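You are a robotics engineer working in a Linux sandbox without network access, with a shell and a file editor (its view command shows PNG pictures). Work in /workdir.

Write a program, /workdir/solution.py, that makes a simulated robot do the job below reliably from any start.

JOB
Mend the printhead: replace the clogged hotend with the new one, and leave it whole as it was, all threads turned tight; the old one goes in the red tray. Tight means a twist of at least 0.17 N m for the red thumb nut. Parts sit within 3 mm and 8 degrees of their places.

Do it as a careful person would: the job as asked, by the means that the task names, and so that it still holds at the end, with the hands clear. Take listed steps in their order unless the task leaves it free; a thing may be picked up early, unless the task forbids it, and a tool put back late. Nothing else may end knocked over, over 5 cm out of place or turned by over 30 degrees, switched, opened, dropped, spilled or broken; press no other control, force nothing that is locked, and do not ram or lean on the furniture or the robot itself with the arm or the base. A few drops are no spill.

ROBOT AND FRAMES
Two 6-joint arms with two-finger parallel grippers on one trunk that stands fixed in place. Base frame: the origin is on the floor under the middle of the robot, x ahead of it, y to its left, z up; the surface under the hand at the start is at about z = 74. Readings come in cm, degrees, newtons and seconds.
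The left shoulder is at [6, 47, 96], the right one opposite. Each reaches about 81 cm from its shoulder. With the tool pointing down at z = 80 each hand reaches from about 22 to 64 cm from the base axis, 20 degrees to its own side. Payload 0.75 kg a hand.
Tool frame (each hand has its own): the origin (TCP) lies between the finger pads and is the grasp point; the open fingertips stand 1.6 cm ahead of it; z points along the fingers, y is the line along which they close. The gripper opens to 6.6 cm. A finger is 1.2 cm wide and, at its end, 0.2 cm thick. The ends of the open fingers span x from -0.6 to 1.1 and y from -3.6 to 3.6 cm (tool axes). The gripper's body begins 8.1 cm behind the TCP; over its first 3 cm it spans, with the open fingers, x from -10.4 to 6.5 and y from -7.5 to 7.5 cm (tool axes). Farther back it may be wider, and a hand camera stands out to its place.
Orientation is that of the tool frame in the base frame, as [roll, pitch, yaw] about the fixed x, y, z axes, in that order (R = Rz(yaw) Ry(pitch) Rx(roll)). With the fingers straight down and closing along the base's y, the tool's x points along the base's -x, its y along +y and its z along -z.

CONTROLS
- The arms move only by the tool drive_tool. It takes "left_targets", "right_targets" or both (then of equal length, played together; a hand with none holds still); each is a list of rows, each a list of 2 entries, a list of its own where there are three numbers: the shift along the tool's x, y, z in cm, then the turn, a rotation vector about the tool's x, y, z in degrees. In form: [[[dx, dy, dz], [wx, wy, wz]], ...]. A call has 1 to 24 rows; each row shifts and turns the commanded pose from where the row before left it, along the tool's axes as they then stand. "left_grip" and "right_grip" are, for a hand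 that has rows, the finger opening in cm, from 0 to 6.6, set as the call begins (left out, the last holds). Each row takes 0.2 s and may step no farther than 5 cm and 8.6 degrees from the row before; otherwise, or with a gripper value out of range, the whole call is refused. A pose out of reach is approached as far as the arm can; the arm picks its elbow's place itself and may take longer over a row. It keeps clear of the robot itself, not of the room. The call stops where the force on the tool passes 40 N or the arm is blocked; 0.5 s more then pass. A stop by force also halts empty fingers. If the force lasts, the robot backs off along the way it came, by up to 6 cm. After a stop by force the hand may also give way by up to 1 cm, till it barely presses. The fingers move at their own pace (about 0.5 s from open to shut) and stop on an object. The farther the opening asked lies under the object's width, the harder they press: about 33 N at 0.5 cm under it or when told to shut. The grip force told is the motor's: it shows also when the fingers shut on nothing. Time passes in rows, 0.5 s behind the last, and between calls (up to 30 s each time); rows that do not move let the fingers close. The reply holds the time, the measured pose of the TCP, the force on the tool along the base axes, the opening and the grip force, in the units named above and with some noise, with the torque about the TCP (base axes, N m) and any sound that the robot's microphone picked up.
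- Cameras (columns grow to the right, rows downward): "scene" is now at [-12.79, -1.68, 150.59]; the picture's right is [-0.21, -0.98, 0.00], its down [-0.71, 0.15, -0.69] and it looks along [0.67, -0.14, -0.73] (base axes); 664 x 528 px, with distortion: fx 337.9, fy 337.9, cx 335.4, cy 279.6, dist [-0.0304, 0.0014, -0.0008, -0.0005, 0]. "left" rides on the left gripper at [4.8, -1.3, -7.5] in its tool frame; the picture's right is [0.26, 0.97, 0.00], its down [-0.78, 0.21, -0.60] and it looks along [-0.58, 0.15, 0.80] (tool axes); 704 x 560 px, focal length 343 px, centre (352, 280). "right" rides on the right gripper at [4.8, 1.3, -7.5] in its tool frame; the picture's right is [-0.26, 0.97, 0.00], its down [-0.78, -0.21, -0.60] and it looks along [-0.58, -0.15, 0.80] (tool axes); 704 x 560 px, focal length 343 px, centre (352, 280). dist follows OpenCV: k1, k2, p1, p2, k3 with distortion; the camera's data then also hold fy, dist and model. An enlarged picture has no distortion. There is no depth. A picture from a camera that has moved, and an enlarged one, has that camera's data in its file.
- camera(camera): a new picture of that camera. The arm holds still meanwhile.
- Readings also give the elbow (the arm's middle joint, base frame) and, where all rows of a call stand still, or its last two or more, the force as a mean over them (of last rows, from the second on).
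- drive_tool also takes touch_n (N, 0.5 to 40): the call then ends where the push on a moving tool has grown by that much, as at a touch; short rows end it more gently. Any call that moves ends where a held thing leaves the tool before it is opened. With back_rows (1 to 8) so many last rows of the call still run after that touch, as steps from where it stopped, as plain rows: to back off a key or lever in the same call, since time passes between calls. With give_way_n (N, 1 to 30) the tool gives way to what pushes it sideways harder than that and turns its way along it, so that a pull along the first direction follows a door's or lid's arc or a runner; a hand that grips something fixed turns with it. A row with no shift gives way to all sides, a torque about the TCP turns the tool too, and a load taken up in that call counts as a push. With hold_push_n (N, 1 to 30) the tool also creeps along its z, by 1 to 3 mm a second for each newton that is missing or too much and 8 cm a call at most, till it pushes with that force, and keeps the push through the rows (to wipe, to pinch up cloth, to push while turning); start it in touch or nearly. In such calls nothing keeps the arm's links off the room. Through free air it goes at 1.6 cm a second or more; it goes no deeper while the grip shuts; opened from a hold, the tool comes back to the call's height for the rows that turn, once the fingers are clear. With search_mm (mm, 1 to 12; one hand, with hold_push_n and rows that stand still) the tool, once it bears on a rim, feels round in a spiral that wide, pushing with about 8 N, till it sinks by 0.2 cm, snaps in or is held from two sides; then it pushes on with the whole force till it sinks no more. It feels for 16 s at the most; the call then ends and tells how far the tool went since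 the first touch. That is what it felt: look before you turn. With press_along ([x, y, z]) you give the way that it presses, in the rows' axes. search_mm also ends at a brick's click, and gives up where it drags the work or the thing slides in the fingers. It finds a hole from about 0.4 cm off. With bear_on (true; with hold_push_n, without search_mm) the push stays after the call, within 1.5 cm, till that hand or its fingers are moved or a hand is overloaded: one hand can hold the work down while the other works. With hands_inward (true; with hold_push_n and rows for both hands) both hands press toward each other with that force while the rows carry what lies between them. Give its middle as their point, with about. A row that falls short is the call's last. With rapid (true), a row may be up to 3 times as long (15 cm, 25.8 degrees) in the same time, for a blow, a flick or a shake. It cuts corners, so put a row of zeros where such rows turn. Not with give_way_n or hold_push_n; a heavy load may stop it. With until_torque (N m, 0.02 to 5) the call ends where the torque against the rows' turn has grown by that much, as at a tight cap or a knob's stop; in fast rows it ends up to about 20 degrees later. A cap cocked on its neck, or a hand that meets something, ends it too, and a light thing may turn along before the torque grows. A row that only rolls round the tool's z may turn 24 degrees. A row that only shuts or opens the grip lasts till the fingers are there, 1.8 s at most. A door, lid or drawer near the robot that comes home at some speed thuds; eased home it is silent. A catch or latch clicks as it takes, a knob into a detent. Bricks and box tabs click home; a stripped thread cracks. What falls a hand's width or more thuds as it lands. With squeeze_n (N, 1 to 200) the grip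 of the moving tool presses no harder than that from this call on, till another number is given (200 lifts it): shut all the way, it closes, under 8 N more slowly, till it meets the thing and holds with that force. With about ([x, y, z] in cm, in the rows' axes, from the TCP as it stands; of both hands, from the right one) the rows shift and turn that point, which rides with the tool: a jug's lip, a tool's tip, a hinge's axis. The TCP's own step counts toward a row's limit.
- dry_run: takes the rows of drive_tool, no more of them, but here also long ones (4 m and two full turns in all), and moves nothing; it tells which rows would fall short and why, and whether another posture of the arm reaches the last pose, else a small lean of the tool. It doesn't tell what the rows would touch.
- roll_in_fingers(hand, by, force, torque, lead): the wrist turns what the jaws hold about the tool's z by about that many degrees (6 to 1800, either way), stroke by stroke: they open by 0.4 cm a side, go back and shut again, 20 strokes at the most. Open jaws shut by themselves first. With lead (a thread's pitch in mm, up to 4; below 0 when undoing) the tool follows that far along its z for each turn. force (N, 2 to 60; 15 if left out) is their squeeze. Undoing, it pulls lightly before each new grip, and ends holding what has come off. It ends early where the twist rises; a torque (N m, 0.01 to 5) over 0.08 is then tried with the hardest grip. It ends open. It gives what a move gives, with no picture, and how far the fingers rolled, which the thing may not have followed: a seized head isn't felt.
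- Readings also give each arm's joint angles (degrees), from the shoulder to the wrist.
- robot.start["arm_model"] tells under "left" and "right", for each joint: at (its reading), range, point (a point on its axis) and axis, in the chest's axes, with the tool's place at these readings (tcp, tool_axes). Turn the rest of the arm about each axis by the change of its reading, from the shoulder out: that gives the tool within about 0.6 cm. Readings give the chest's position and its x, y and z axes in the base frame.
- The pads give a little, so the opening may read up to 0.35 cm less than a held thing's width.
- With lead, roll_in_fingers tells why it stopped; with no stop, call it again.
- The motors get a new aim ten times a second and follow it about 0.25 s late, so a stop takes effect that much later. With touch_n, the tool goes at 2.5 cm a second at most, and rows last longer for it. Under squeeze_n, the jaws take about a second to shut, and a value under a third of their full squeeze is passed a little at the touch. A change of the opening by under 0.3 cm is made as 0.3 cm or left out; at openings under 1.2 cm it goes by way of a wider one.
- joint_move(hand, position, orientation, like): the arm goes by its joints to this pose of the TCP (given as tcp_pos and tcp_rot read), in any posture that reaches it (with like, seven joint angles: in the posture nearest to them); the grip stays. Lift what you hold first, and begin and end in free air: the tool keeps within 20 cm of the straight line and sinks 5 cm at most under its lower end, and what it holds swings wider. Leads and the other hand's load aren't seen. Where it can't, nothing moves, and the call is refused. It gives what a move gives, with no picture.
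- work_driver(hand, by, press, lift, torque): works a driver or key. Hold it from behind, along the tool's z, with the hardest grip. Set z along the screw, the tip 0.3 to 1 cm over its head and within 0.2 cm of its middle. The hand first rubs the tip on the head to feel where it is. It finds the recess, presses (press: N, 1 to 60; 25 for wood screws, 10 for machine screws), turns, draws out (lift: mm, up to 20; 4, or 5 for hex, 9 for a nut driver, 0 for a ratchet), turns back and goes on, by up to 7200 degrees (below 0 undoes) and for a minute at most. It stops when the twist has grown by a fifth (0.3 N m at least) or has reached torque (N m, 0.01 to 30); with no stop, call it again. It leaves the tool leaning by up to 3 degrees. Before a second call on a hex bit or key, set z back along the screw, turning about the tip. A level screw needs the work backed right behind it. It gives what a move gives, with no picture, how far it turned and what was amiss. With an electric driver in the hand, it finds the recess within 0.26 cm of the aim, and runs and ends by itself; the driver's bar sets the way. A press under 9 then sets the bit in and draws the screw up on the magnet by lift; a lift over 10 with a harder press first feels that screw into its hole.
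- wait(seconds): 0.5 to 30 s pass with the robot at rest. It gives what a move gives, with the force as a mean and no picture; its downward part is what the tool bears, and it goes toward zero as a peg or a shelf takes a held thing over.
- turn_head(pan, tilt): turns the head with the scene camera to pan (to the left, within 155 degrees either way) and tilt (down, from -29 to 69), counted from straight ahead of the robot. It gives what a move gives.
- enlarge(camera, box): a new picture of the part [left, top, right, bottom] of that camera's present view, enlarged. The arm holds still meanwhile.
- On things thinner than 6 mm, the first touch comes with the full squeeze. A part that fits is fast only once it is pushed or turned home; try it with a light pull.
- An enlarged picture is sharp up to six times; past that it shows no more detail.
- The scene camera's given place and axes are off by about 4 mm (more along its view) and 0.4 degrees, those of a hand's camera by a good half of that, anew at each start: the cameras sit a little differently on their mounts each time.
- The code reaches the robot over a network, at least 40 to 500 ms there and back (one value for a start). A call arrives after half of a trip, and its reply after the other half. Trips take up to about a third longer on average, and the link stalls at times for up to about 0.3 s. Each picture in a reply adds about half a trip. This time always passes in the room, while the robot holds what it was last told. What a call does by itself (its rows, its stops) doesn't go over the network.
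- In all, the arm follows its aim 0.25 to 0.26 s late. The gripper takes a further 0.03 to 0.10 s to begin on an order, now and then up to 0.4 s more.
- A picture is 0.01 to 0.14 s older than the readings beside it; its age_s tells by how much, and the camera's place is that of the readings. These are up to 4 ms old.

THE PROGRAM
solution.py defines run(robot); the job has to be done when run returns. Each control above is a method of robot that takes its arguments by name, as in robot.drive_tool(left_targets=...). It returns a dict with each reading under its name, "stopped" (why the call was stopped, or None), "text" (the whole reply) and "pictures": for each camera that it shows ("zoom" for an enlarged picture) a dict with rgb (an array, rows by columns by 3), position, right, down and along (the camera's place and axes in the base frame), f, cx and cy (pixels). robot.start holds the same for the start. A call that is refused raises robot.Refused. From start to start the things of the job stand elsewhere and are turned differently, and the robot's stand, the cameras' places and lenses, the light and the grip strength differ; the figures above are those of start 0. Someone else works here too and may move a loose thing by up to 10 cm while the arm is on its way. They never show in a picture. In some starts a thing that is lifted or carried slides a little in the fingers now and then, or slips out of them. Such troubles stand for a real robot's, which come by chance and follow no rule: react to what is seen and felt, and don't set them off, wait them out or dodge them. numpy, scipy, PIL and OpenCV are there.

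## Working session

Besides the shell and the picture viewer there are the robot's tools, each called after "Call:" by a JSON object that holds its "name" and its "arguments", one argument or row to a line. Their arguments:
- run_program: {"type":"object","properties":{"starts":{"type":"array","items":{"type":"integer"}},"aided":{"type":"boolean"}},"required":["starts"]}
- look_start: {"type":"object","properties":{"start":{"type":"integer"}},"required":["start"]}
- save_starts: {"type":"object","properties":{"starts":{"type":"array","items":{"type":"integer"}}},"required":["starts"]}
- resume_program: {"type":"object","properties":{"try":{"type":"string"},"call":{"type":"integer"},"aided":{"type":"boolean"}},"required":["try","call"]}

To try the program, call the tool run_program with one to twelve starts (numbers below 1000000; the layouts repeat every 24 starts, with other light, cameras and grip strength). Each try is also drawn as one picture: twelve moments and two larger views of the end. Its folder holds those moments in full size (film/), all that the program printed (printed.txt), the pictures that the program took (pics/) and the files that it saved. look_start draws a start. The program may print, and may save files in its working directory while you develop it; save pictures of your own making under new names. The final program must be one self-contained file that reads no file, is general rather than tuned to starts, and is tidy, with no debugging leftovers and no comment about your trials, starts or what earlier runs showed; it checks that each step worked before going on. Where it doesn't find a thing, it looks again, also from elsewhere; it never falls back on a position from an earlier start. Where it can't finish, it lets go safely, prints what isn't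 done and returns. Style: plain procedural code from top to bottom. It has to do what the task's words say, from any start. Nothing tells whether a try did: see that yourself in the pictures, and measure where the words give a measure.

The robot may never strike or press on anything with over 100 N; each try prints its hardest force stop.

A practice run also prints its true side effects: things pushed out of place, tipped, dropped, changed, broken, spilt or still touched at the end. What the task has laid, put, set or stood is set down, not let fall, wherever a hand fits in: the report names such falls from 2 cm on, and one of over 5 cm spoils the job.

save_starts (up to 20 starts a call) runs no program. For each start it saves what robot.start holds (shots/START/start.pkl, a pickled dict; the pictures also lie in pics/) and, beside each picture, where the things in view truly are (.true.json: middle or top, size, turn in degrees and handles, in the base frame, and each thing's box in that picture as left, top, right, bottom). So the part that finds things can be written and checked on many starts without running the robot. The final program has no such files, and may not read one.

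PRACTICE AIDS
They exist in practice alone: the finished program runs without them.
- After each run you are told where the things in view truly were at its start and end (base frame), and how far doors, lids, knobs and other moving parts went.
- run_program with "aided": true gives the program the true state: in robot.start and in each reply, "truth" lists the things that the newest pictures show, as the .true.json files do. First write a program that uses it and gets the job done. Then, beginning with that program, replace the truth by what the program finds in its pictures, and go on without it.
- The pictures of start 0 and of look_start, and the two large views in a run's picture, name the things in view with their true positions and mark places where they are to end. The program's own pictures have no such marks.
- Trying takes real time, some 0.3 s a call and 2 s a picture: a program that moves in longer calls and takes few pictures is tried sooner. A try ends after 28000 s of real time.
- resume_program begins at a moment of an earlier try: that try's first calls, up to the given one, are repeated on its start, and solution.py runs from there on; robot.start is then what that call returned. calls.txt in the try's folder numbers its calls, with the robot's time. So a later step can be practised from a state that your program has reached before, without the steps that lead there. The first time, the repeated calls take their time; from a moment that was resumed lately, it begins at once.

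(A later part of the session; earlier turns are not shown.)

View /workdir/view/scenes0.png

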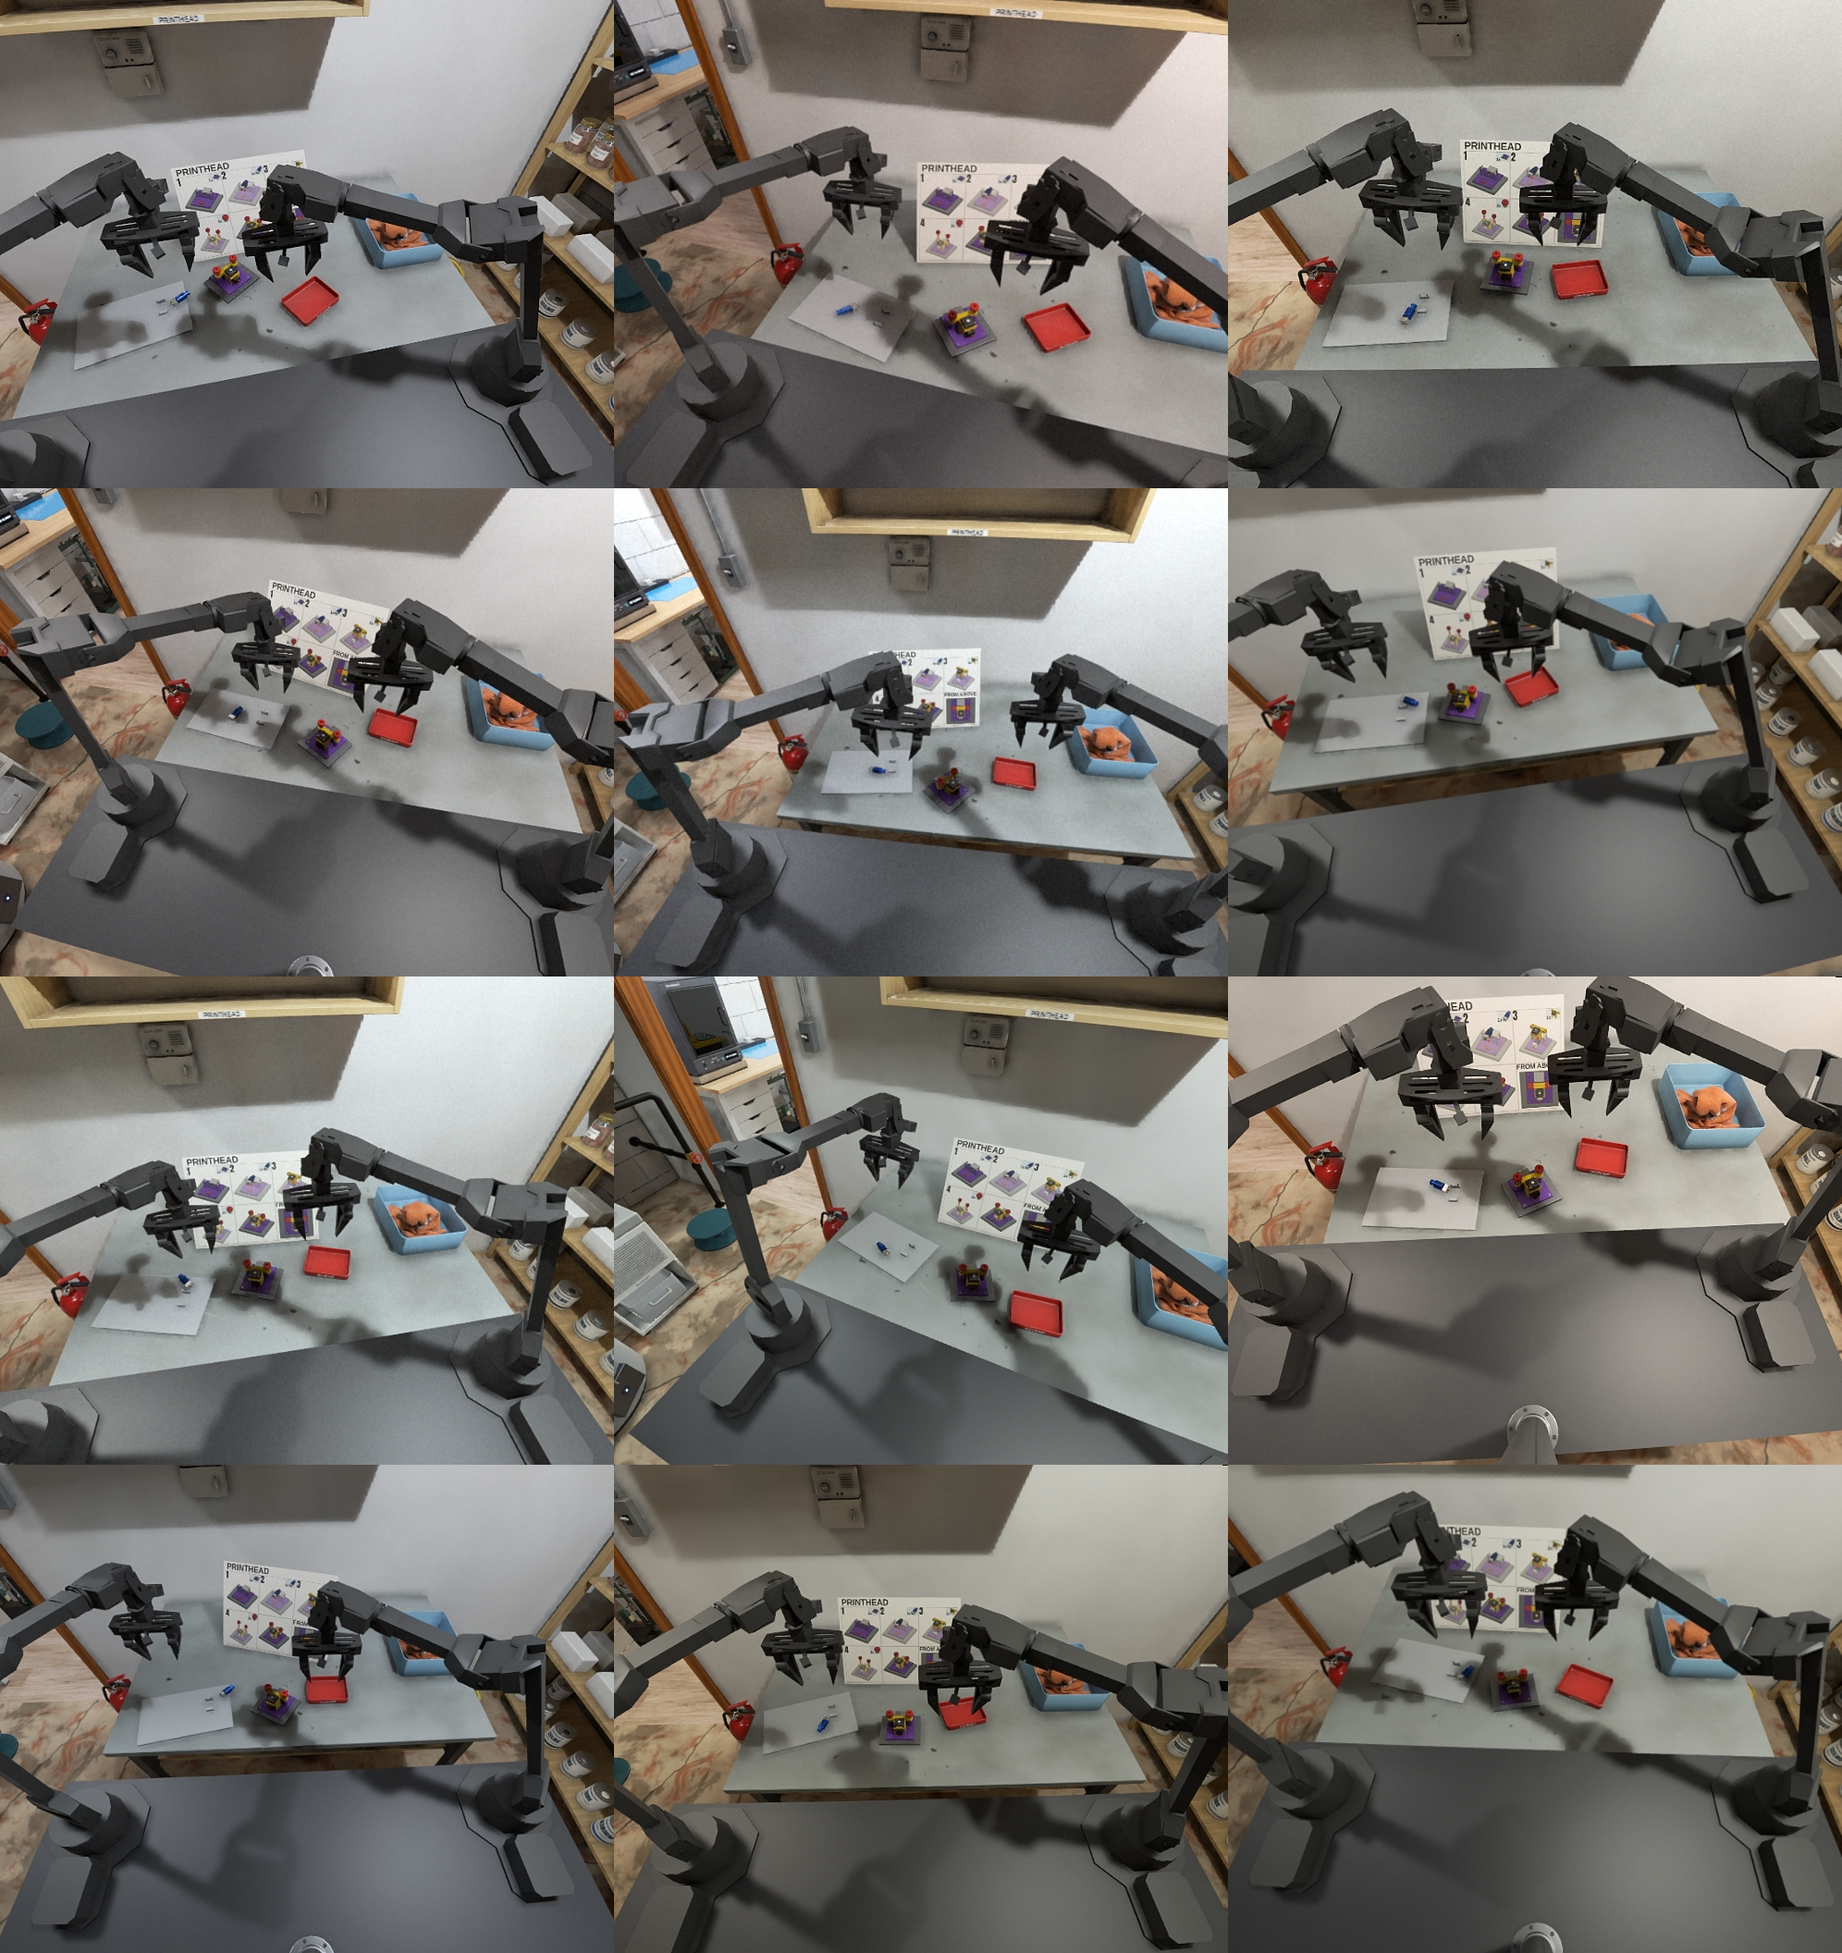

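View /workdir/view/scenes1.png

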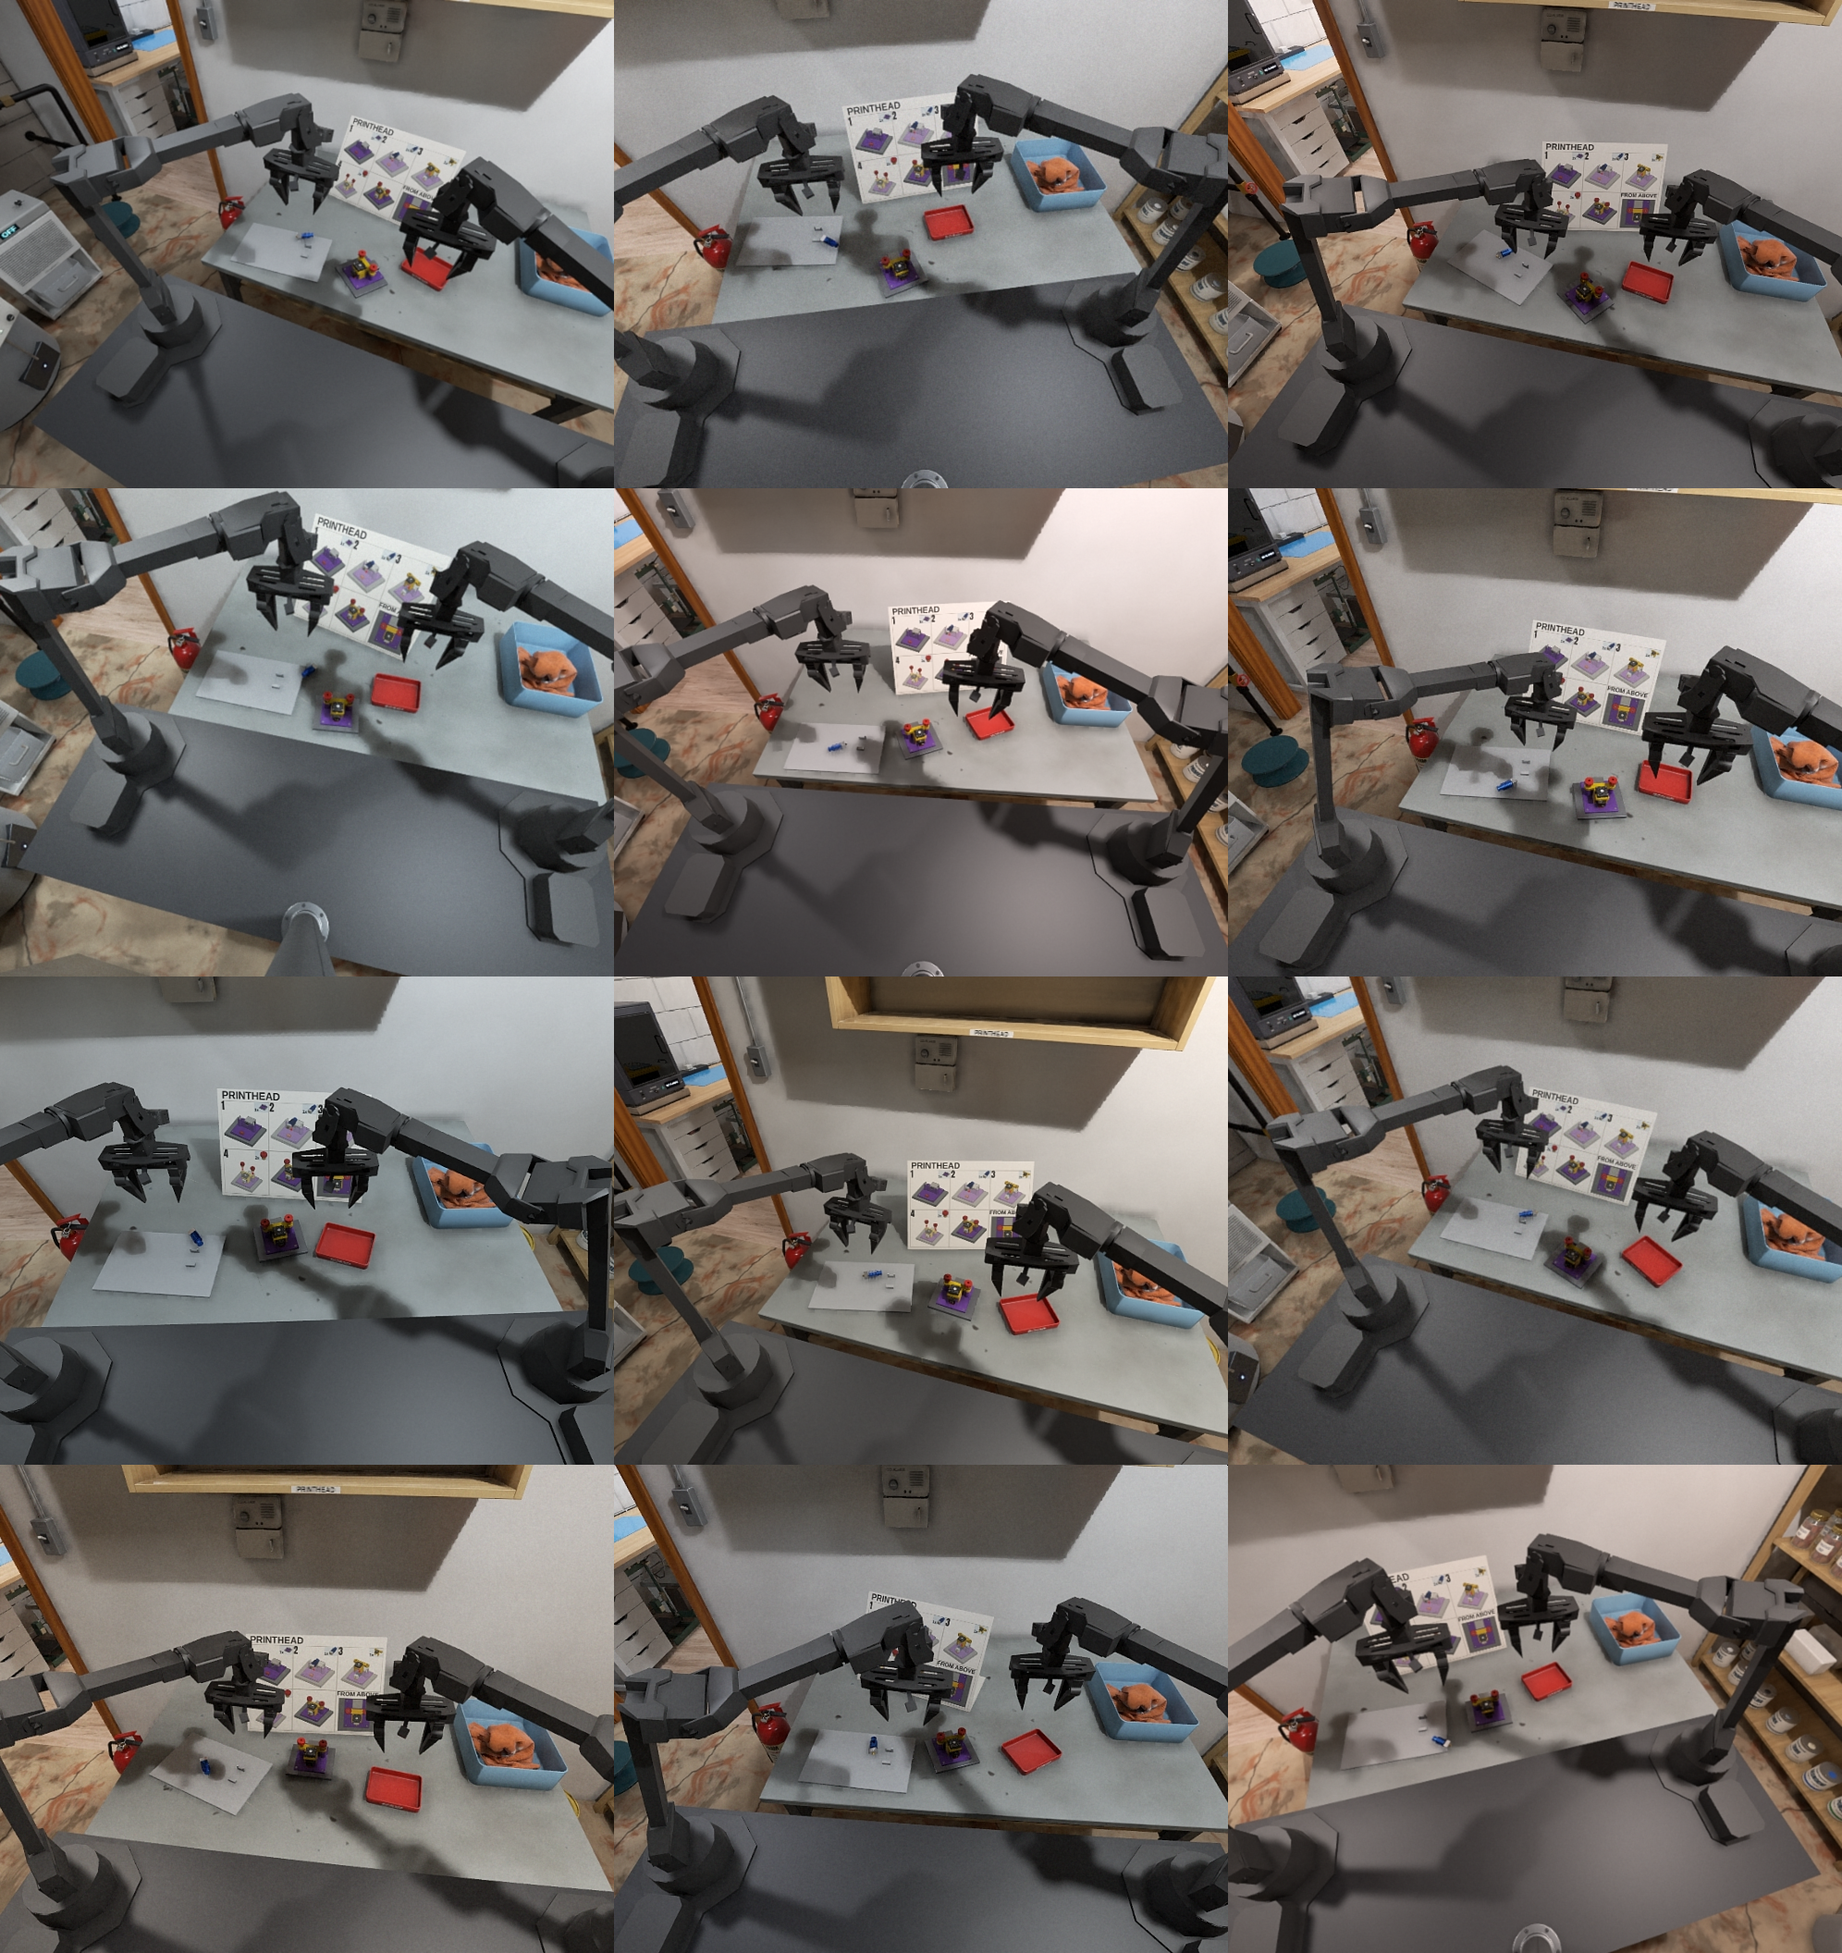

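```bash
cd /workdir; cat > tools/lib0.py <<'E'
import numpy as np, cv2, json, pickle
from scipy.spatial.transform import Rotation as Rot
CMD={}
LAST={}
def pose(r,h):
    return np.array(r[h+'_tcp_pos'],float), Rot.from_euler('xyz',r[h+'_tcp_rot'],degrees=True).as_matrix()
def down(yaw,pitch=0,roll=0):
    return Rot.from_euler('z',yaw,degrees=True).as_matrix()@np.diag([-1.,1,-1])@Rot.from_euler('yx',[pitch,roll],degrees=True).as_matrix()
def init(robot):
    LAST['r']=robot.start
    for h in ('left','right'): CMD[h]=pose(robot.start,h)
def rows_to(p0,R0,p1,R1,step=4.0,ang=8.0,nmin=1):
    w=Rot.from_matrix(R0.T@R1).as_rotvec(degrees=True)
    n=int(max(nmin,np.ceil(np.linalg.norm(p1-p0)/step),np.ceil(np.linalg.norm(w)/ang)))
    rows=[];R=R0
    for i in range(n):
        rows.append([(R.T@(p1-p0)/n).tolist(),(w/n).tolist()])
        R=R@Rot.from_rotvec(w/n,degrees=True).as_matrix()
    return rows
def show(tag,r,h):
    print(tag,'t',r['time_s'],h,'pos',r[h+'_tcp_pos'],'rot',r[h+'_tcp_rot'],'F',r[h+'_contact_force'],'T',r[h+'_torque'],'gap',r[h+'_finger_gap'],r[h+'_grip_force'],'stop',r['stopped'],'pics',list(r['pictures']))
def go(robot,h,p,R,grip=None,step=4.0,ang=8.0,still=0,**kw):
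    p=np.array(p,float)
    rows=rows_to(*CMD[h],p,R,step,ang)+[[[0,0,0],[0,0,0]]]*still
    for i in range(0,len(rows),24):
        a={h+'_targets':rows[i:i+24]}
        if grip is not None: a[h+'_grip']=grip
        r=robot.drive_tool(**a,**kw)
    CMD[h]=(p,R); LAST['r']=r
    show('go %s'%np.round(p,2),r,h)
    return r
N=[0]
def keep(name,r,cam):
    p=r['pictures'][cam]
    d={k:v for k,v in r.items() if k!='pictures'}
    d['pic']=p
    pickle.dump(d,open(name+'.pkl','wb'))
    cv2.imwrite(name+'.png',p['rgb'][:,:,::-1])
def proj(pic,P):
    d=np.array(P,float)-pic['position']
    z=d@pic['along']
    return np.array([pic['cx']+pic['f']*(d@pic['right'])/z,pic['cy']+pic['f']*(d@pic['down'])/z])
def thing(r,name):
    return [t for t in r['truth'] if t['name']==name and 'centre' in t]
CAMPOS={'left':np.array([4.8,-1.3,-7.5]),'right':np.array([4.8,1.3,-7.5])}
CAMAL={'left':np.array([-0.58,0.15,0.8]),'right':np.array([-0.58,-0.15,0.8])}
def look_at(robot,h,P,R,dist,name,half=6,**kw):
    p=np.array(P)-R@(CAMPOS[h]+CAMAL[h]*dist)
    go(robot,h,p,R,**kw)
    r=robot.camera(camera=h); keep(name+'_w',r,h)
    pic=r['pictures'][h]
    u=proj(pic,P); s=pic['f']*half/dist
    r=robot.enlarge(camera=h,box=[int(u[0]-s),int(u[1]-s*0.8),int(u[0]+s),int(u[1]+s*0.8)]); keep(name,r,'zoom')
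    return r
E
cat tools/lib0.py > solution.py; cat >> solution.py <<'E'
def run(robot):
    init(robot)
    s=robot.start
    print(s['truth'])
    P=np.array(thing(s,'printhead')[0]['centre']); yaw=thing(s,'printhead')[0]['yaw']
    H=np.array(thing(s,'new hotend')[0]['centre'])
    r=go(robot,'right',[30,-35,103],down(0))
    print(r['text'])
    r=go(robot,'left',[30,35,105],down(0))
    r=robot.camera(camera='scene'); keep('scene',r,'scene'); print(r['text'])
    pic=r['pictures']['scene']
    u=proj(pic,[70.6,3.8,87.3])
    r=robot.enlarge(camera='scene',box=[int(u[0]-90),int(u[1]-70),int(u[0]+90),int(u[1]+70)]); keep('leaf',r,'zoom'); print(r['text'])
    print({k:v for k,v in r['pictures']['zoom'].items() if k!='rgb'},r['pictures']['zoom']['rgb'].shape)
    u=proj(pic,P)
    r=robot.enlarge(camera='scene',box=[int(u[0]-55),int(u[1]-44),int(u[0]+55),int(u[1]+44)]); keep('ph_scene',r,'zoom')
    look_at(robot,'left',H,down(0),18,'hot0',5)
    look_at(robot,'left',H,down(-90),18,'hot1',5)
    y0=yaw+90
    for i,a in enumerate([0,-60,-120,60]):
        look_at(robot,'left',P,down(y0+a),22,'ph%d'%i,9)
    look_at(robot,'left',P,down(y0,30),24,'ph4',9)
    look_at(robot,'left',P,down(y0,-25),24,'ph5',9)
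E
```

```text
(no output)
```

Call:
{"name": "run_program", "arguments": {
  "starts": [6],
  "aided": true
}}

```text
start 6: the program ran to its end; ended at 34 s after 29 calls; force stops 0; side effects: none; picture: runs/003_start6/film.png
truly, at the start (base frame, cm): printhead middle [44.9, 5.0, 77.1], turned -109.0 degrees; new hotend middle [47.6, 26.6, 75.7], turned -51.0 degrees; fan cover middle [44.8, 5.0, 78.1], turned -109.0 degrees; red thumb nut middle [47.3, 7.4, 80.6], turned -109.0 degrees; red thumb nut middle [45.2, 1.6, 80.6], turned -109.0 degrees; clogged hotend middle [44.0, 5.3, 77.4], turned -109.0 degrees; red tray top [48.4, -17.4, 74.4], turned -108.0 degrees; spares board middle [42.5, 34.7, 75.1], turned -103.0 degrees; red tray middle [48.4, -17.4, 75.2], turned -108.0 degrees; printhead leaflet middle [70.6, 3.8, 87.3], turned -93.0 degrees
truly, at the end (base frame, cm): printhead middle [44.9, 5.0, 77.1], turned -109.0 degrees; new hotend middle [47.6, 26.6, 75.7], turned -51.0 degrees; fan cover middle [44.8, 5.0, 78.1], turned -109.0 degrees; red thumb nut middle [47.3, 7.4, 80.6], turned -109.0 degrees; red thumb nut middle [45.2, 1.6, 80.6], turned -109.0 degrees; clogged hotend middle [44.0, 5.3, 77.4], turned -109.0 degrees; red tray top [48.4, -17.4, 74.4], turned -108.0 degrees; printhead leaflet middle [70.6, 3.8, 87.3], turned -93.0 degrees; red tray middle [48.4, -17.4, 75.2], turned -108.0 degrees; spares board middle [42.5, 34.7, 75.1], turned -103.0 degrees; orange t-shirt middle [61.1, -52.2, 77.6], its own corners (two of the hem, then the upper outer ends) [[61.5, -60.1, 74.5], [60.7, -52.9, 74.5], [70.9, -47.3, 74.5], [53.4, -57.7, 74.5]], the middle of its top edge [63.3, -43.8, 74.9], 21% lying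 open
pics []
time_s: 2.2
left_tcp_pos: [38.18, 16.75, 98.71]
left_tcp_rot: [179.2, -0.6, 179.9]
left_contact_force: [-0.1, -0.2, -0.1]
left_torque: [-0.12, -0.01, 0.01]
left_finger_gap: 6.6
left_grip_force: 0.1
left_joint angles: [43.3, 17.7, 0.0, 80.1, -0.1, 83.2, 43.1]
left_elbow: [16.8, 36.92, 122.81]
right_tcp_pos: [30.01, -35.18, 102.87]
right_tcp_rot: [179.7, -0.2, 179.9]
right_contact_force: [4.6, 2.7, 2.4]
right_torque: [-0.14, 0.12, -0.01]
right_finger_gap: 6.6
right_grip_force: 0.2
right_joint angles: [25.9, -16.8, 0.0, 113.7, 0.4, 83.2, 25.9]
right_elbow: [3.31, -48.31, 126.43]
right joints allow a turn about the tool's z of: [150.0, -200.0]
chest position: [-0.01, -0.01, 96.0]
chest axes: [[1.0, 0.0, 0.0], [0.0, 1.0, 0.0], [0.0, 0.0, 1.0]]
head pan, tilt: [-9.2, 44.9]
go [ 30.  35. 105.] t 4.2 left pos [30.58, 34.86, 105.13] rot [-179.6, 0.0, -179.8] F [5.1, -1.5, 2.0] T [-0.01, -0.21, -0.02] gap 6.6 0.0 stop None pics []
taken
3.66 times; it has an f, cx and cy of its own
{'position': array([-12.58,  -1.31, 150.83]), 'right': array([-0.1592, -0.9873,  0.    ]), 'down': array([-0.6967,  0.1123, -0.7085]), 'along': array([ 0.6995, -0.1128, -0.7057]), 'f': 1200.5, 'cx': 551.5, 'cy': 407.9, 'age_s': 0.029} (524, 664, 3)
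go [41.96 25.2  82.6 ] t 8.2 left pos [41.63, 25.13, 83.11] rot [-179.8, -0.3, -179.9] F [-5.1, 3.9, 1.3] T [0.06, 0.16, 0.03] gap 6.6 0.1 stop None pics []
go [46.2  32.24 82.6 ] t 12.6 left pos [45.94, 31.92, 82.65] rot [-180.0, 0.5, 90.1] F [-5.9, 1.9, 0.9] T [-0.08, -0.02, 0.06] gap 6.6 0.1 stop None pics []
go [36.72  5.7  87.2 ] t 16.5 left pos [36.5, 5.96, 87.27] rot [180.0, 0.3, 160.8] F [-5.9, 7.4, -0.7] T [-0.09, -0.13, 0.0] gap 6.6 0.0 stop None pics []
go [41.42 12.43 87.2 ] t 20.1 left pos [41.49, 12.47, 86.33] rot [-179.4, -0.9, 101.3] F [8.2, -7.7, -1.5] T [0.12, 0.03, -0.05] gap 6.6 0.1 stop None pics []
go [49.6  11.73 87.2 ] t 23.8 left pos [49.42, 11.66, 87.46] rot [-179.8, 0.0, 41.0] F [-10.1, 7.5, -1.4] T [-0.08, -0.16, 0.02] gap 6.6 0.0 stop None pics []
go [40.2  -1.73 87.2 ] t 27.9 left pos [45.1, 5.42, 87.34] rot [-179.9, -0.1, -41.7] F [-9.7, 10.6, -0.9] T [-0.15, -0.1, 0.04] gap 6.6 0.1 stop None pics []
go [42.21  3.49 91.79] t 30.2 left pos [45.08, 5.4, 87.34] rot [-179.8, -0.1, -42.0] F [1.5, -0.7, 1.6] T [0.04, 0.11, 0.04] gap 6.6 0.0 stop None pics []
go [31.66  7.13 83.85] t 32.4 left pos [45.49, 4.91, 86.22] rot [-179.4, 5.0, -42.0] F [-7.8, 9.1, 0.0] T [-0.02, -0.11, 0.0] gap 6.6 0.0 stop None pics []
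```

```bash
cd /workdir; ls runs/003_start6 runs/003_start6/*/ | head -80; cat runs/003_start6/calls.txt | cut -c1-200; head -c 1500 runs/003_start6/printed.txt
```

```text
runs/003_start6:
calls.txt
film
film.png
hot0.pkl
hot0.png
hot0_w.pkl
hot0_w.png
hot1.pkl
hot1.png
hot1_w.pkl
hot1_w.png
leaf.pkl
leaf.png
ph0.pkl
ph0.png
ph0_w.pkl
ph0_w.png
ph1.pkl
ph1.png
ph1_w.pkl
ph1_w.png
ph2.pkl
ph2.png
ph2_w.pkl
ph2_w.png
ph3.pkl
ph3.png
ph3_w.pkl
ph3_w.png
ph4.pkl
ph4.png
ph4_w.pkl
ph4_w.png
ph5.pkl
ph5.png
ph5_w.pkl
ph5_w.png
ph_scene.pkl
ph_scene.png
pics
printed.txt
scene.pkl
scene.png
solution.py

runs/003_start6/film/:
00_0s.png
01_5s.png
02_5s.png
03_13s.png
04_13s.png
05_20s.png
06_20s.png
07_28s.png
08_28s.png
09_33s.png
10_33s.png
11_34s.png

runs/003_start6/pics/:
000_left.json
000_left.png
000_right.json
000_right.png
000_scene.json
000_scene.png
003_scene.json
003_scene.png
004_zoom.json
004_zoom.png
005_zoom.json
005_zoom.png
007_left.json
007_left.png
008_zoom.json
008_zoom.png
011_left.json
011_left.png
012_zoom.json
1 2.2 s drive_tool
2 4.2 s drive_tool
3 4.6 s camera
4 5.2 s enlarge
5 5.7 s enlarge
6 8.2 s drive_tool
7 8.5 s camera
8 9.1 s enlarge
9 12.6 s drive_tool
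10 13.0 s camera
11 13.6 s enlarge
12 16.5 s drive_tool
13 16.9 s camera
14 17.4 s enlarge
15 20.1 s drive_tool
16 20.5 s camera
17 21.1 s enlarge
18 23.8 s drive_tool
19 24.1 s camera
20 24.7 s enlarge
21 27.9 s drive_tool
22 28.3 s camera
23 28.9 s enlarge
24 30.2 s drive_tool
25 30.6 s camera
26 31.1 s enlarge
27 32.4 s drive_tool
28 32.8 s camera
29 33.3 s enlarge
[{'name': 'printhead', 'centre': [44.9, 5.0, 77.1], 'size': [13.0, 11.6, 6.2], 'yaw': -109.0, 'tilt': 0, 'foot_top_z': [74.0, 80.2]}, {'name': 'new hotend', 'centre': [47.6, 26.6, 75.7], 'size': [2.2, 6.1, 2.2], 'yaw': -51.0, 'tilt': 15, 'foot_top_z': [74.3, 77.0]}, {'name': 'fan cover', 'centre': [44.8, 5.0, 78.1], 'size': [8.2, 5.1, 4.6], 'yaw': -109.0, 'tilt': 0, 'foot_top_z': [75.8, 80.4]}, {'name': 'red thumb nut', 'centre': [47.3, 7.4, 80.6], 'size': [2.4, 2.4, 2.3], 'yaw': -109.0, 'tilt': 0, 'foot_top_z': [79.4, 81.7]}, {'name': 'red thumb nut', 'centre': [45.2, 1.6, 80.6], 'size': [2.4, 2.4, 2.3], 'yaw': -109.0, 'tilt': 0, 'foot_top_z': [79.4, 81.7]}, {'name': 'clogged hotend', 'centre': [44.0, 5.3, 77.4], 'size': [2.2, 6.1, 2.2], 'yaw': -109.0, 'tilt': 0, 'foot_top_z': [76.3, 78.5]}, {'name': 'red tray', 'top': [48.4, -17.4, 74.4], 'size': [12.8, 9.8], 'yaw': -108.0}, {'name': 'spares board', 'centre': [42.5, 34.7, 75.1], 'size': [30.0, 19.0, 2.2], 'yaw': -103.0, 'tilt': 0, 'foot_top_z': [74.0, 76.2]}, {'name': 'red tray', 'centre': [48.4, -17.4, 75.2], 'size': [14.0, 11.0, 2.5], 'yaw': -108.0, 'tilt': 0, 'foot_top_z': [74.0, 76.5]}, {'name': 'printhead leaflet', 'centre': [70.6, 3.8, 87.3], 'size': [42.0, 19.3, 26.5], 'yaw': -93.0, 'tilt': 0, 'foot_top_z': [74.0, 100.5]}]
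go [ 30. -35. 103.] t 2.2 right pos [30.01, -35.18, 102.87] rot [179.7, -0.2, 179.9] F [4.6, 2.7, 2.4] T [-0.14, 0.12, -0.01] gap 6.6 0.2 stop None pics []
time_s: 2.2
left_tcp_pos: [38.18, 16.75, 
```

View /workdir/runs/003_start6/leaf.png

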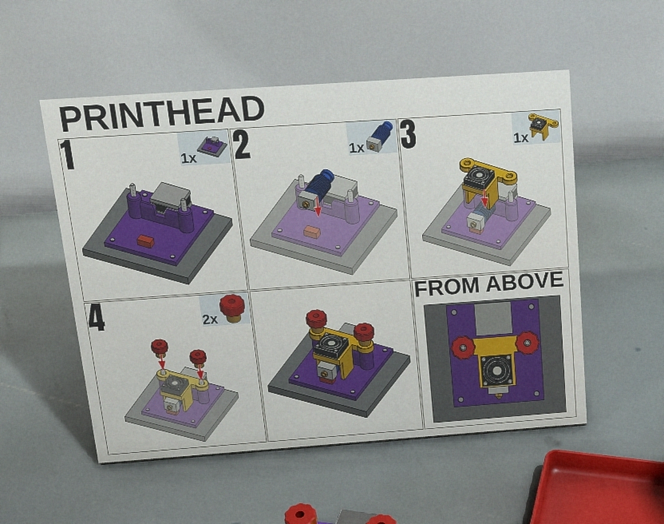

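```bash
cd /workdir; cat > tools/mont.py <<'E'
import sys
from PIL import Image, ImageDraw
out=sys.argv[1]; cols=int(sys.argv[2]); sc=float(sys.argv[3]); fs=sys.argv[4:]
ims=[Image.open(f).convert('RGB') for f in fs]
w=int(max(i.width for i in ims)*sc); h=int(max(i.height for i in ims)*sc)
W=Image.new('RGB',(w*cols,h*((len(ims)+cols-1)//cols)))
for k,i in enumerate(ims):
    j=i.resize((int(i.width*sc),int(i.height*sc)),Image.LANCZOS)
    ImageDraw.Draw(j).text((3,3),'/'.join(fs[k].split('/')[-2:]),fill=(0,255,0))
    W.paste(j,(w*(k%cols),h*(k//cols)))
W.save(out)
E
cd runs/003_start6; python3 ../../tools/mont.py ../../view/a.png 2 1 ph0.png ph1.png ph2.png ph_scene.png hot0.png hot1.png
```

```text
(no output)
```

View /workdir/view/a.png

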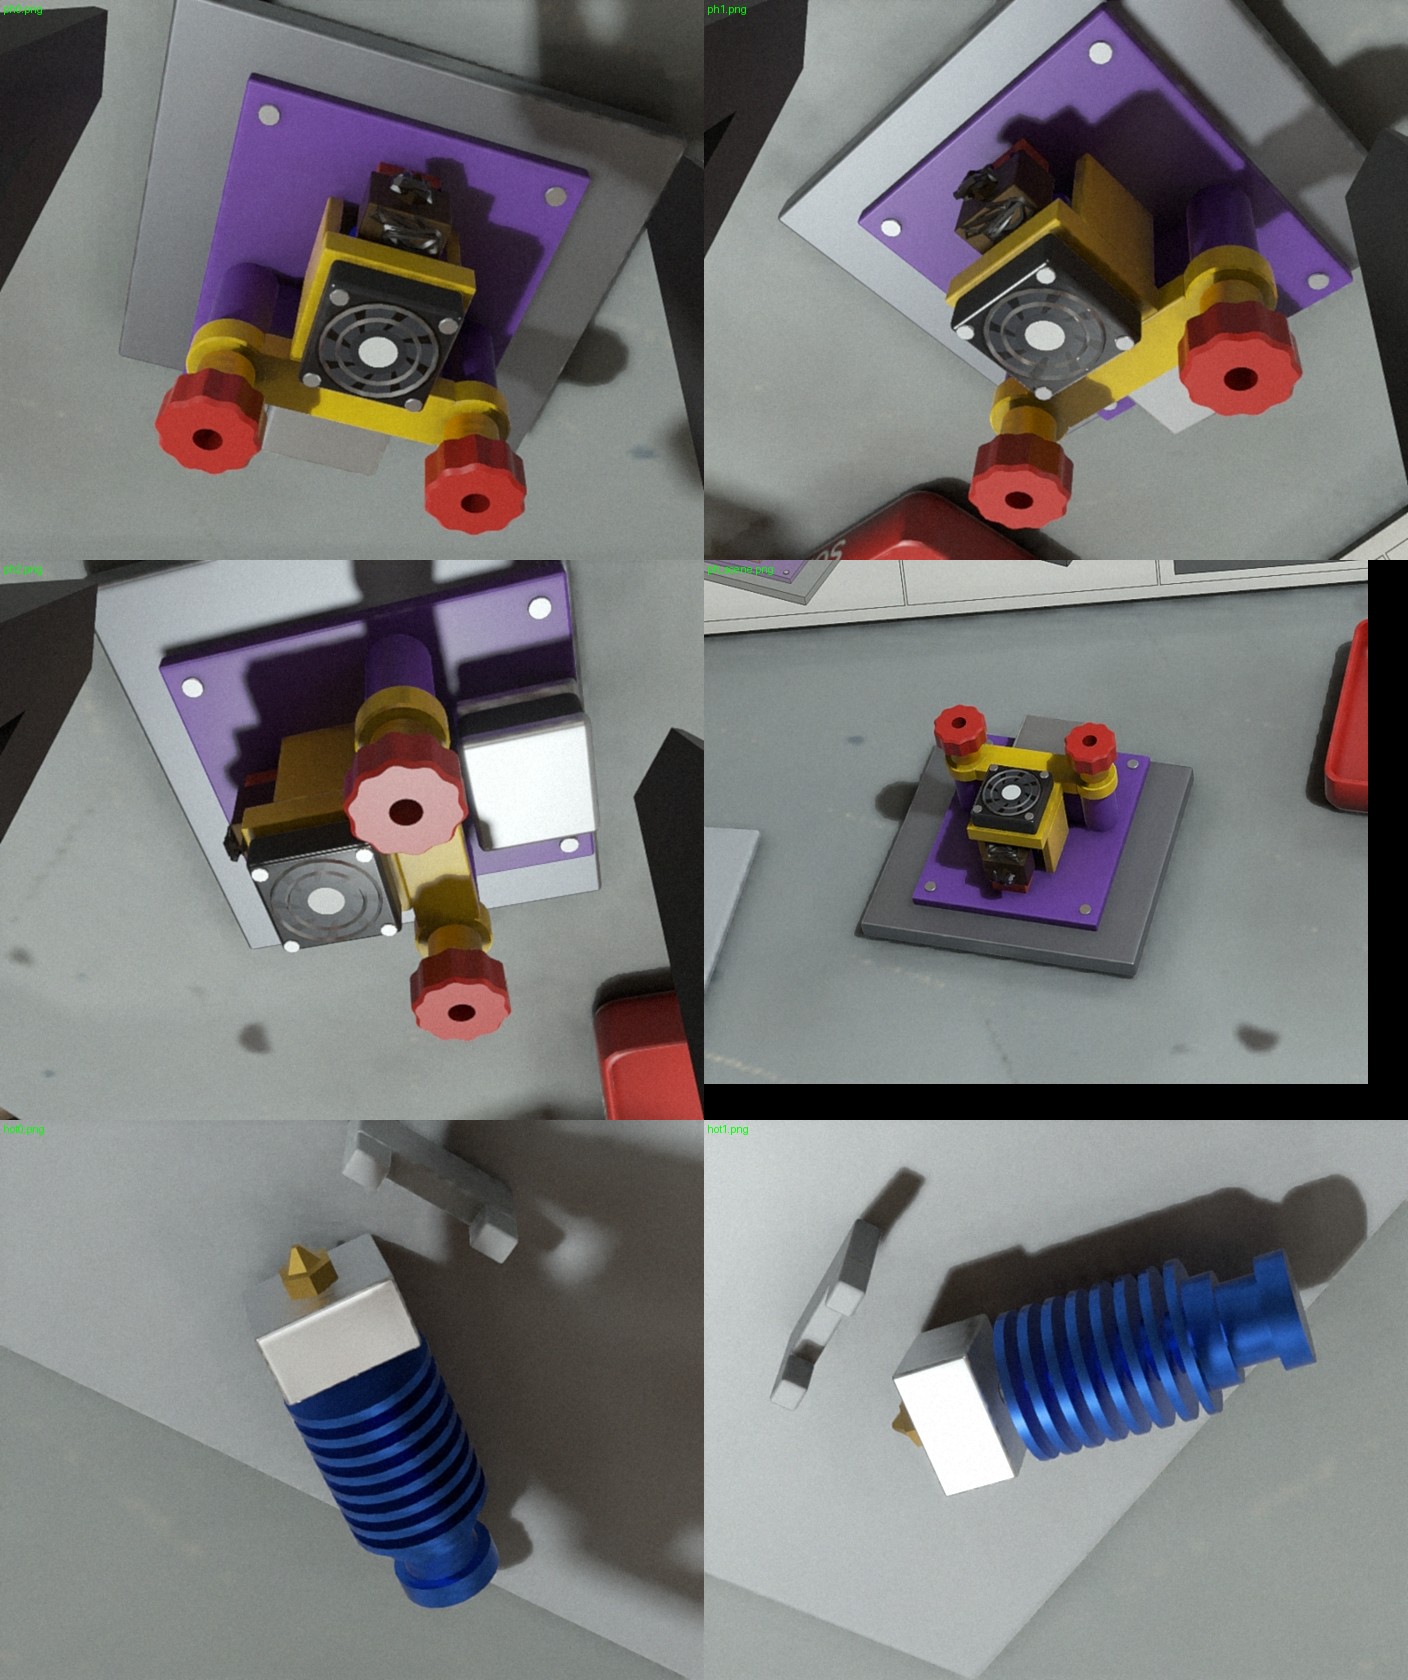

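```bash
cd /workdir; cat > tools/reach.py <<'E'
import json,pickle,numpy as np
for s in range(24):
    d=pickle.load(open(f'shots/{s}/start.pkl','rb'))
    th={}
    for c in ('scene','left','right'):
        for t in json.load(open(f'shots/{s}/pics/000_{c}.true.json'))['things']:
            if 'centre' in t: th[(t['name'],tuple(t['centre']))]=t
    m=d['arm_model']['left']; p=np.array(m['point'])
    if s<3: print(np.linalg.norm(p[3]-p[1]),np.linalg.norm(p[5]-p[3]),np.linalg.norm(np.array(m['tcp'])-p[5]), m['at'], np.degrees(np.arccos((p[3]-p[1])@(p[5]-p[3])/np.linalg.norm(p[3]-p[1])/np.linalg.norm(p[5]-p[3]))),np.degrees(np.arccos((p[3]-p[1])[2]/np.linalg.norm(p[3]-p[1]))))
    o='%2d '%s
    for k,t in sorted(th.items()):
        if t['name'] in('red thumb nut','clogged hotend','new hotend','red tray'):
            c=np.array(t['centre'][:2])
            o+='%s L%.1f R%.1f | '%(t['name'].replace('red ','')[:5],np.linalg.norm(c-[6,47]),np.linalg.norm(c-[6,-47]))
            if t['name']=='new hotend': o+='tilt %d | '%t['tilt']
    print(o)
E
python3 tools/reach.py; grep -n "" runs/003_start6/printed.txt | tail -3 | cut -c1-200; python3 -c "
import pickle
print(pickle.load(open('runs/003_start6/ph3_w.pkl','rb')).keys())"
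```

```text
30.584288450117654 30.00362978041157 19.97200290406548 [50.3, 7.23, 0.01, 79.48, 0.08, 94.1, 50.12] 68.25025570881282 18.463384993533488
 0 clogg L59.7 R73.1 | new h L47.8 R83.8 | tilt 0 | thumb L57.3 R76.2 | thumb L63.3 R74.8 | tray L68.6 R48.9 | 
30.588608990929938 30.007609035043096 19.97246604703585 [30.7, 4.46, 0.01, 89.17, 0.03, 87.26, 30.54] 77.94823887220377 15.682002389077681
 1 clogg L53.8 R59.4 | new h L32.2 R87.7 | tilt 0 | thumb L50.7 R62.6 | thumb L56.9 R60.7 | tray L76.9 R47.8 | 
30.589679632189675 29.999763332399812 19.97266882517206 [49.57, 2.47, 0.01, 83.18, -0.01, 95.31, 49.41] 71.96537293170181 13.695066794178896
 2 clogg L57.6 R69.2 | new h L33.3 R84.7 | tilt 15 | thumb L61.2 R67.7 | thumb L58.0 R73.1 | tray L71.9 R53.8 | 
 3 clogg L50.6 R62.0 | new h L38.6 R92.3 | tilt 0 | thumb L54.0 R58.8 | thumb L52.0 R65.0 | tray L74.4 R52.9 | 
 4 clogg L59.7 R56.6 | new h L46.0 R81.7 | tilt 0 | thumb L56.1 R59.4 | thumb L62.2 R58.8 | tray L82.8 R50.3 | 
 5 clogg L56.9 R72.3 | new h L52.8 R88.3 | tilt 15 | thumb L60.2 R70.2 | thumb L58.0 R76.0 | tray L75.5 R60.9 | 
 6 clogg L56.4 R64.6 | new h L46.3 R84.5 | tilt 15 | thumb L60.0 R62.4 | thumb L57.2 R68.3 | tray L77.1 R51.7 | 
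 7 clogg L50.7 R67.6 | new h L38.0 R96.6 | tilt 15 | thumb L48.9 R71.4 | thumb L54.5 R67.7 | tray L64.9 R51.1 | 
 8 clogg L56.8 R52.7 | new h L39.9 R76.3 | tilt 15 | thumb L54.0 R56.4 | thumb L60.2 R53.1 | tray L80.1 R46.2 | 
 9 clogg L54.8 R68.7 | new h L51.7 R86.6 | tilt 14 | thumb L57.8 R65.8 | thumb L56.5 R72.0 | tray L72.7 R59.9 | 
10 clogg L56.5 R66.0 | new h L45.4 R89.1 | tilt 15 | thumb L60.4 R64.9 | thumb L56.2 R69.9 | tray L77.1 R56.6 | 
11 clogg L50.8 R64.8 | new h L46.2 R81.3 | tilt 15 | thumb L49.4 R68.8 | thumb L54.6 R64.3 | tray L69.5 R50.9 | 
12 clogg L52.2 R70.3 | new h L49.1 R93.8 | tilt 15 | thumb L54.7 R66.9 | thumb L54.5 R73.1 | tray L74.1 R63.5 | 
13 clogg L52.7 R52.7 | new h L46.4 R77.9 | tilt 15 | thumb L50.1 R56.6 | thumb L56.1 R52.3 | tray L76.0 R51.0 | 
14 clogg L57.9 R56.9 | new h L49.0 R86.7 | tilt 15 | thumb L61.0 R53.6 | thumb L59.5 R59.8 | tray L79.5 R51.5 | 
15 clogg L51.0 R56.4 | new h L52.2 R73.4 | tilt 11 | thumb L49.3 R60.2 | thumb L54.8 R55.3 | tray L70.9 R51.0 | 
16 clogg L54.4 R63.5 | new h L34.7 R84.8 | tilt 15 | thumb L52.2 R67.2 | thumb L58.1 R64.0 | tray L79.2 R54.1 | 
17 clogg L58.8 R57.2 | new h L40.0 R78.9 | tilt 15 | thumb L56.8 R60.9 | thumb L62.6 R57.4 | tray L79.4 R53.5 | 
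18 clogg L56.0 R65.6 | new h L44.3 R86.3 | tilt 15 | thumb L54.7 R69.5 | thumb L59.9 R65.5 | tray L68.8 R51.1 | 
19 clogg L55.3 R67.8 | new h L43.5 R92.0 | tilt 15 | thumb L59.1 R66.3 | thumb L55.3 R71.6 | tray L72.4 R52.6 | 
20 clogg L49.0 R63.7 | new h L49.3 R86.4 | tilt 15 | thumb L52.6 R61.0 | thumb L49.6 R67.1 | tray L71.4 R51.7 | 
21 clogg L58.9 R70.8 | new h L40.6 R93.9 | tilt 0 | thumb L62.6 R69.8 | thumb L58.9 R74.7 | tray L72.6 R49.4 | 
22 clogg L63.1 R57.5 | new h L47.2 R76.7 | tilt 15 | thumb L60.8 R61.1 | thumb L66.7 R58.3 | tray L83.4 R45.2 | 
23 clogg L57.6 R57.4 | new h L41.9 R66.8 | tilt 7 | thumb L56.4 R61.2 | thumb L61.5 R56.4 | tray L79.3 R48.7 | 
33:go [40.2  -1.73 87.2 ] t 27.9 left pos [45.1, 5.42, 87.34] rot [-179.9, -0.1, -41.7] F [-9.7, 10.6, -0.9] T [-0.15, -0.1, 0.04] gap 6.6 0.1 stop None pics []
34:go [42.21  3.49 91.79] t 30.2 left pos [45.08, 5.4, 87.34] rot [-179.8, -0.1, -42.0] F [1.5, -0.7, 1.6] T [0.04, 0.11, 0.04] gap 6.6 0.0 stop None pics []
35:go [31.66  7.13 83.85] t 32.4 left pos [45.49, 4.91, 86.22] rot [-179.4, 5.0, -42.0] F [-7.8, 9.1, 0.0] T [-0.02, -0.11, 0.0] gap 6.6 0.0 stop None pics []
dict_keys(['stopped', 'text', 'taken', 'truth', 'pic'])
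```

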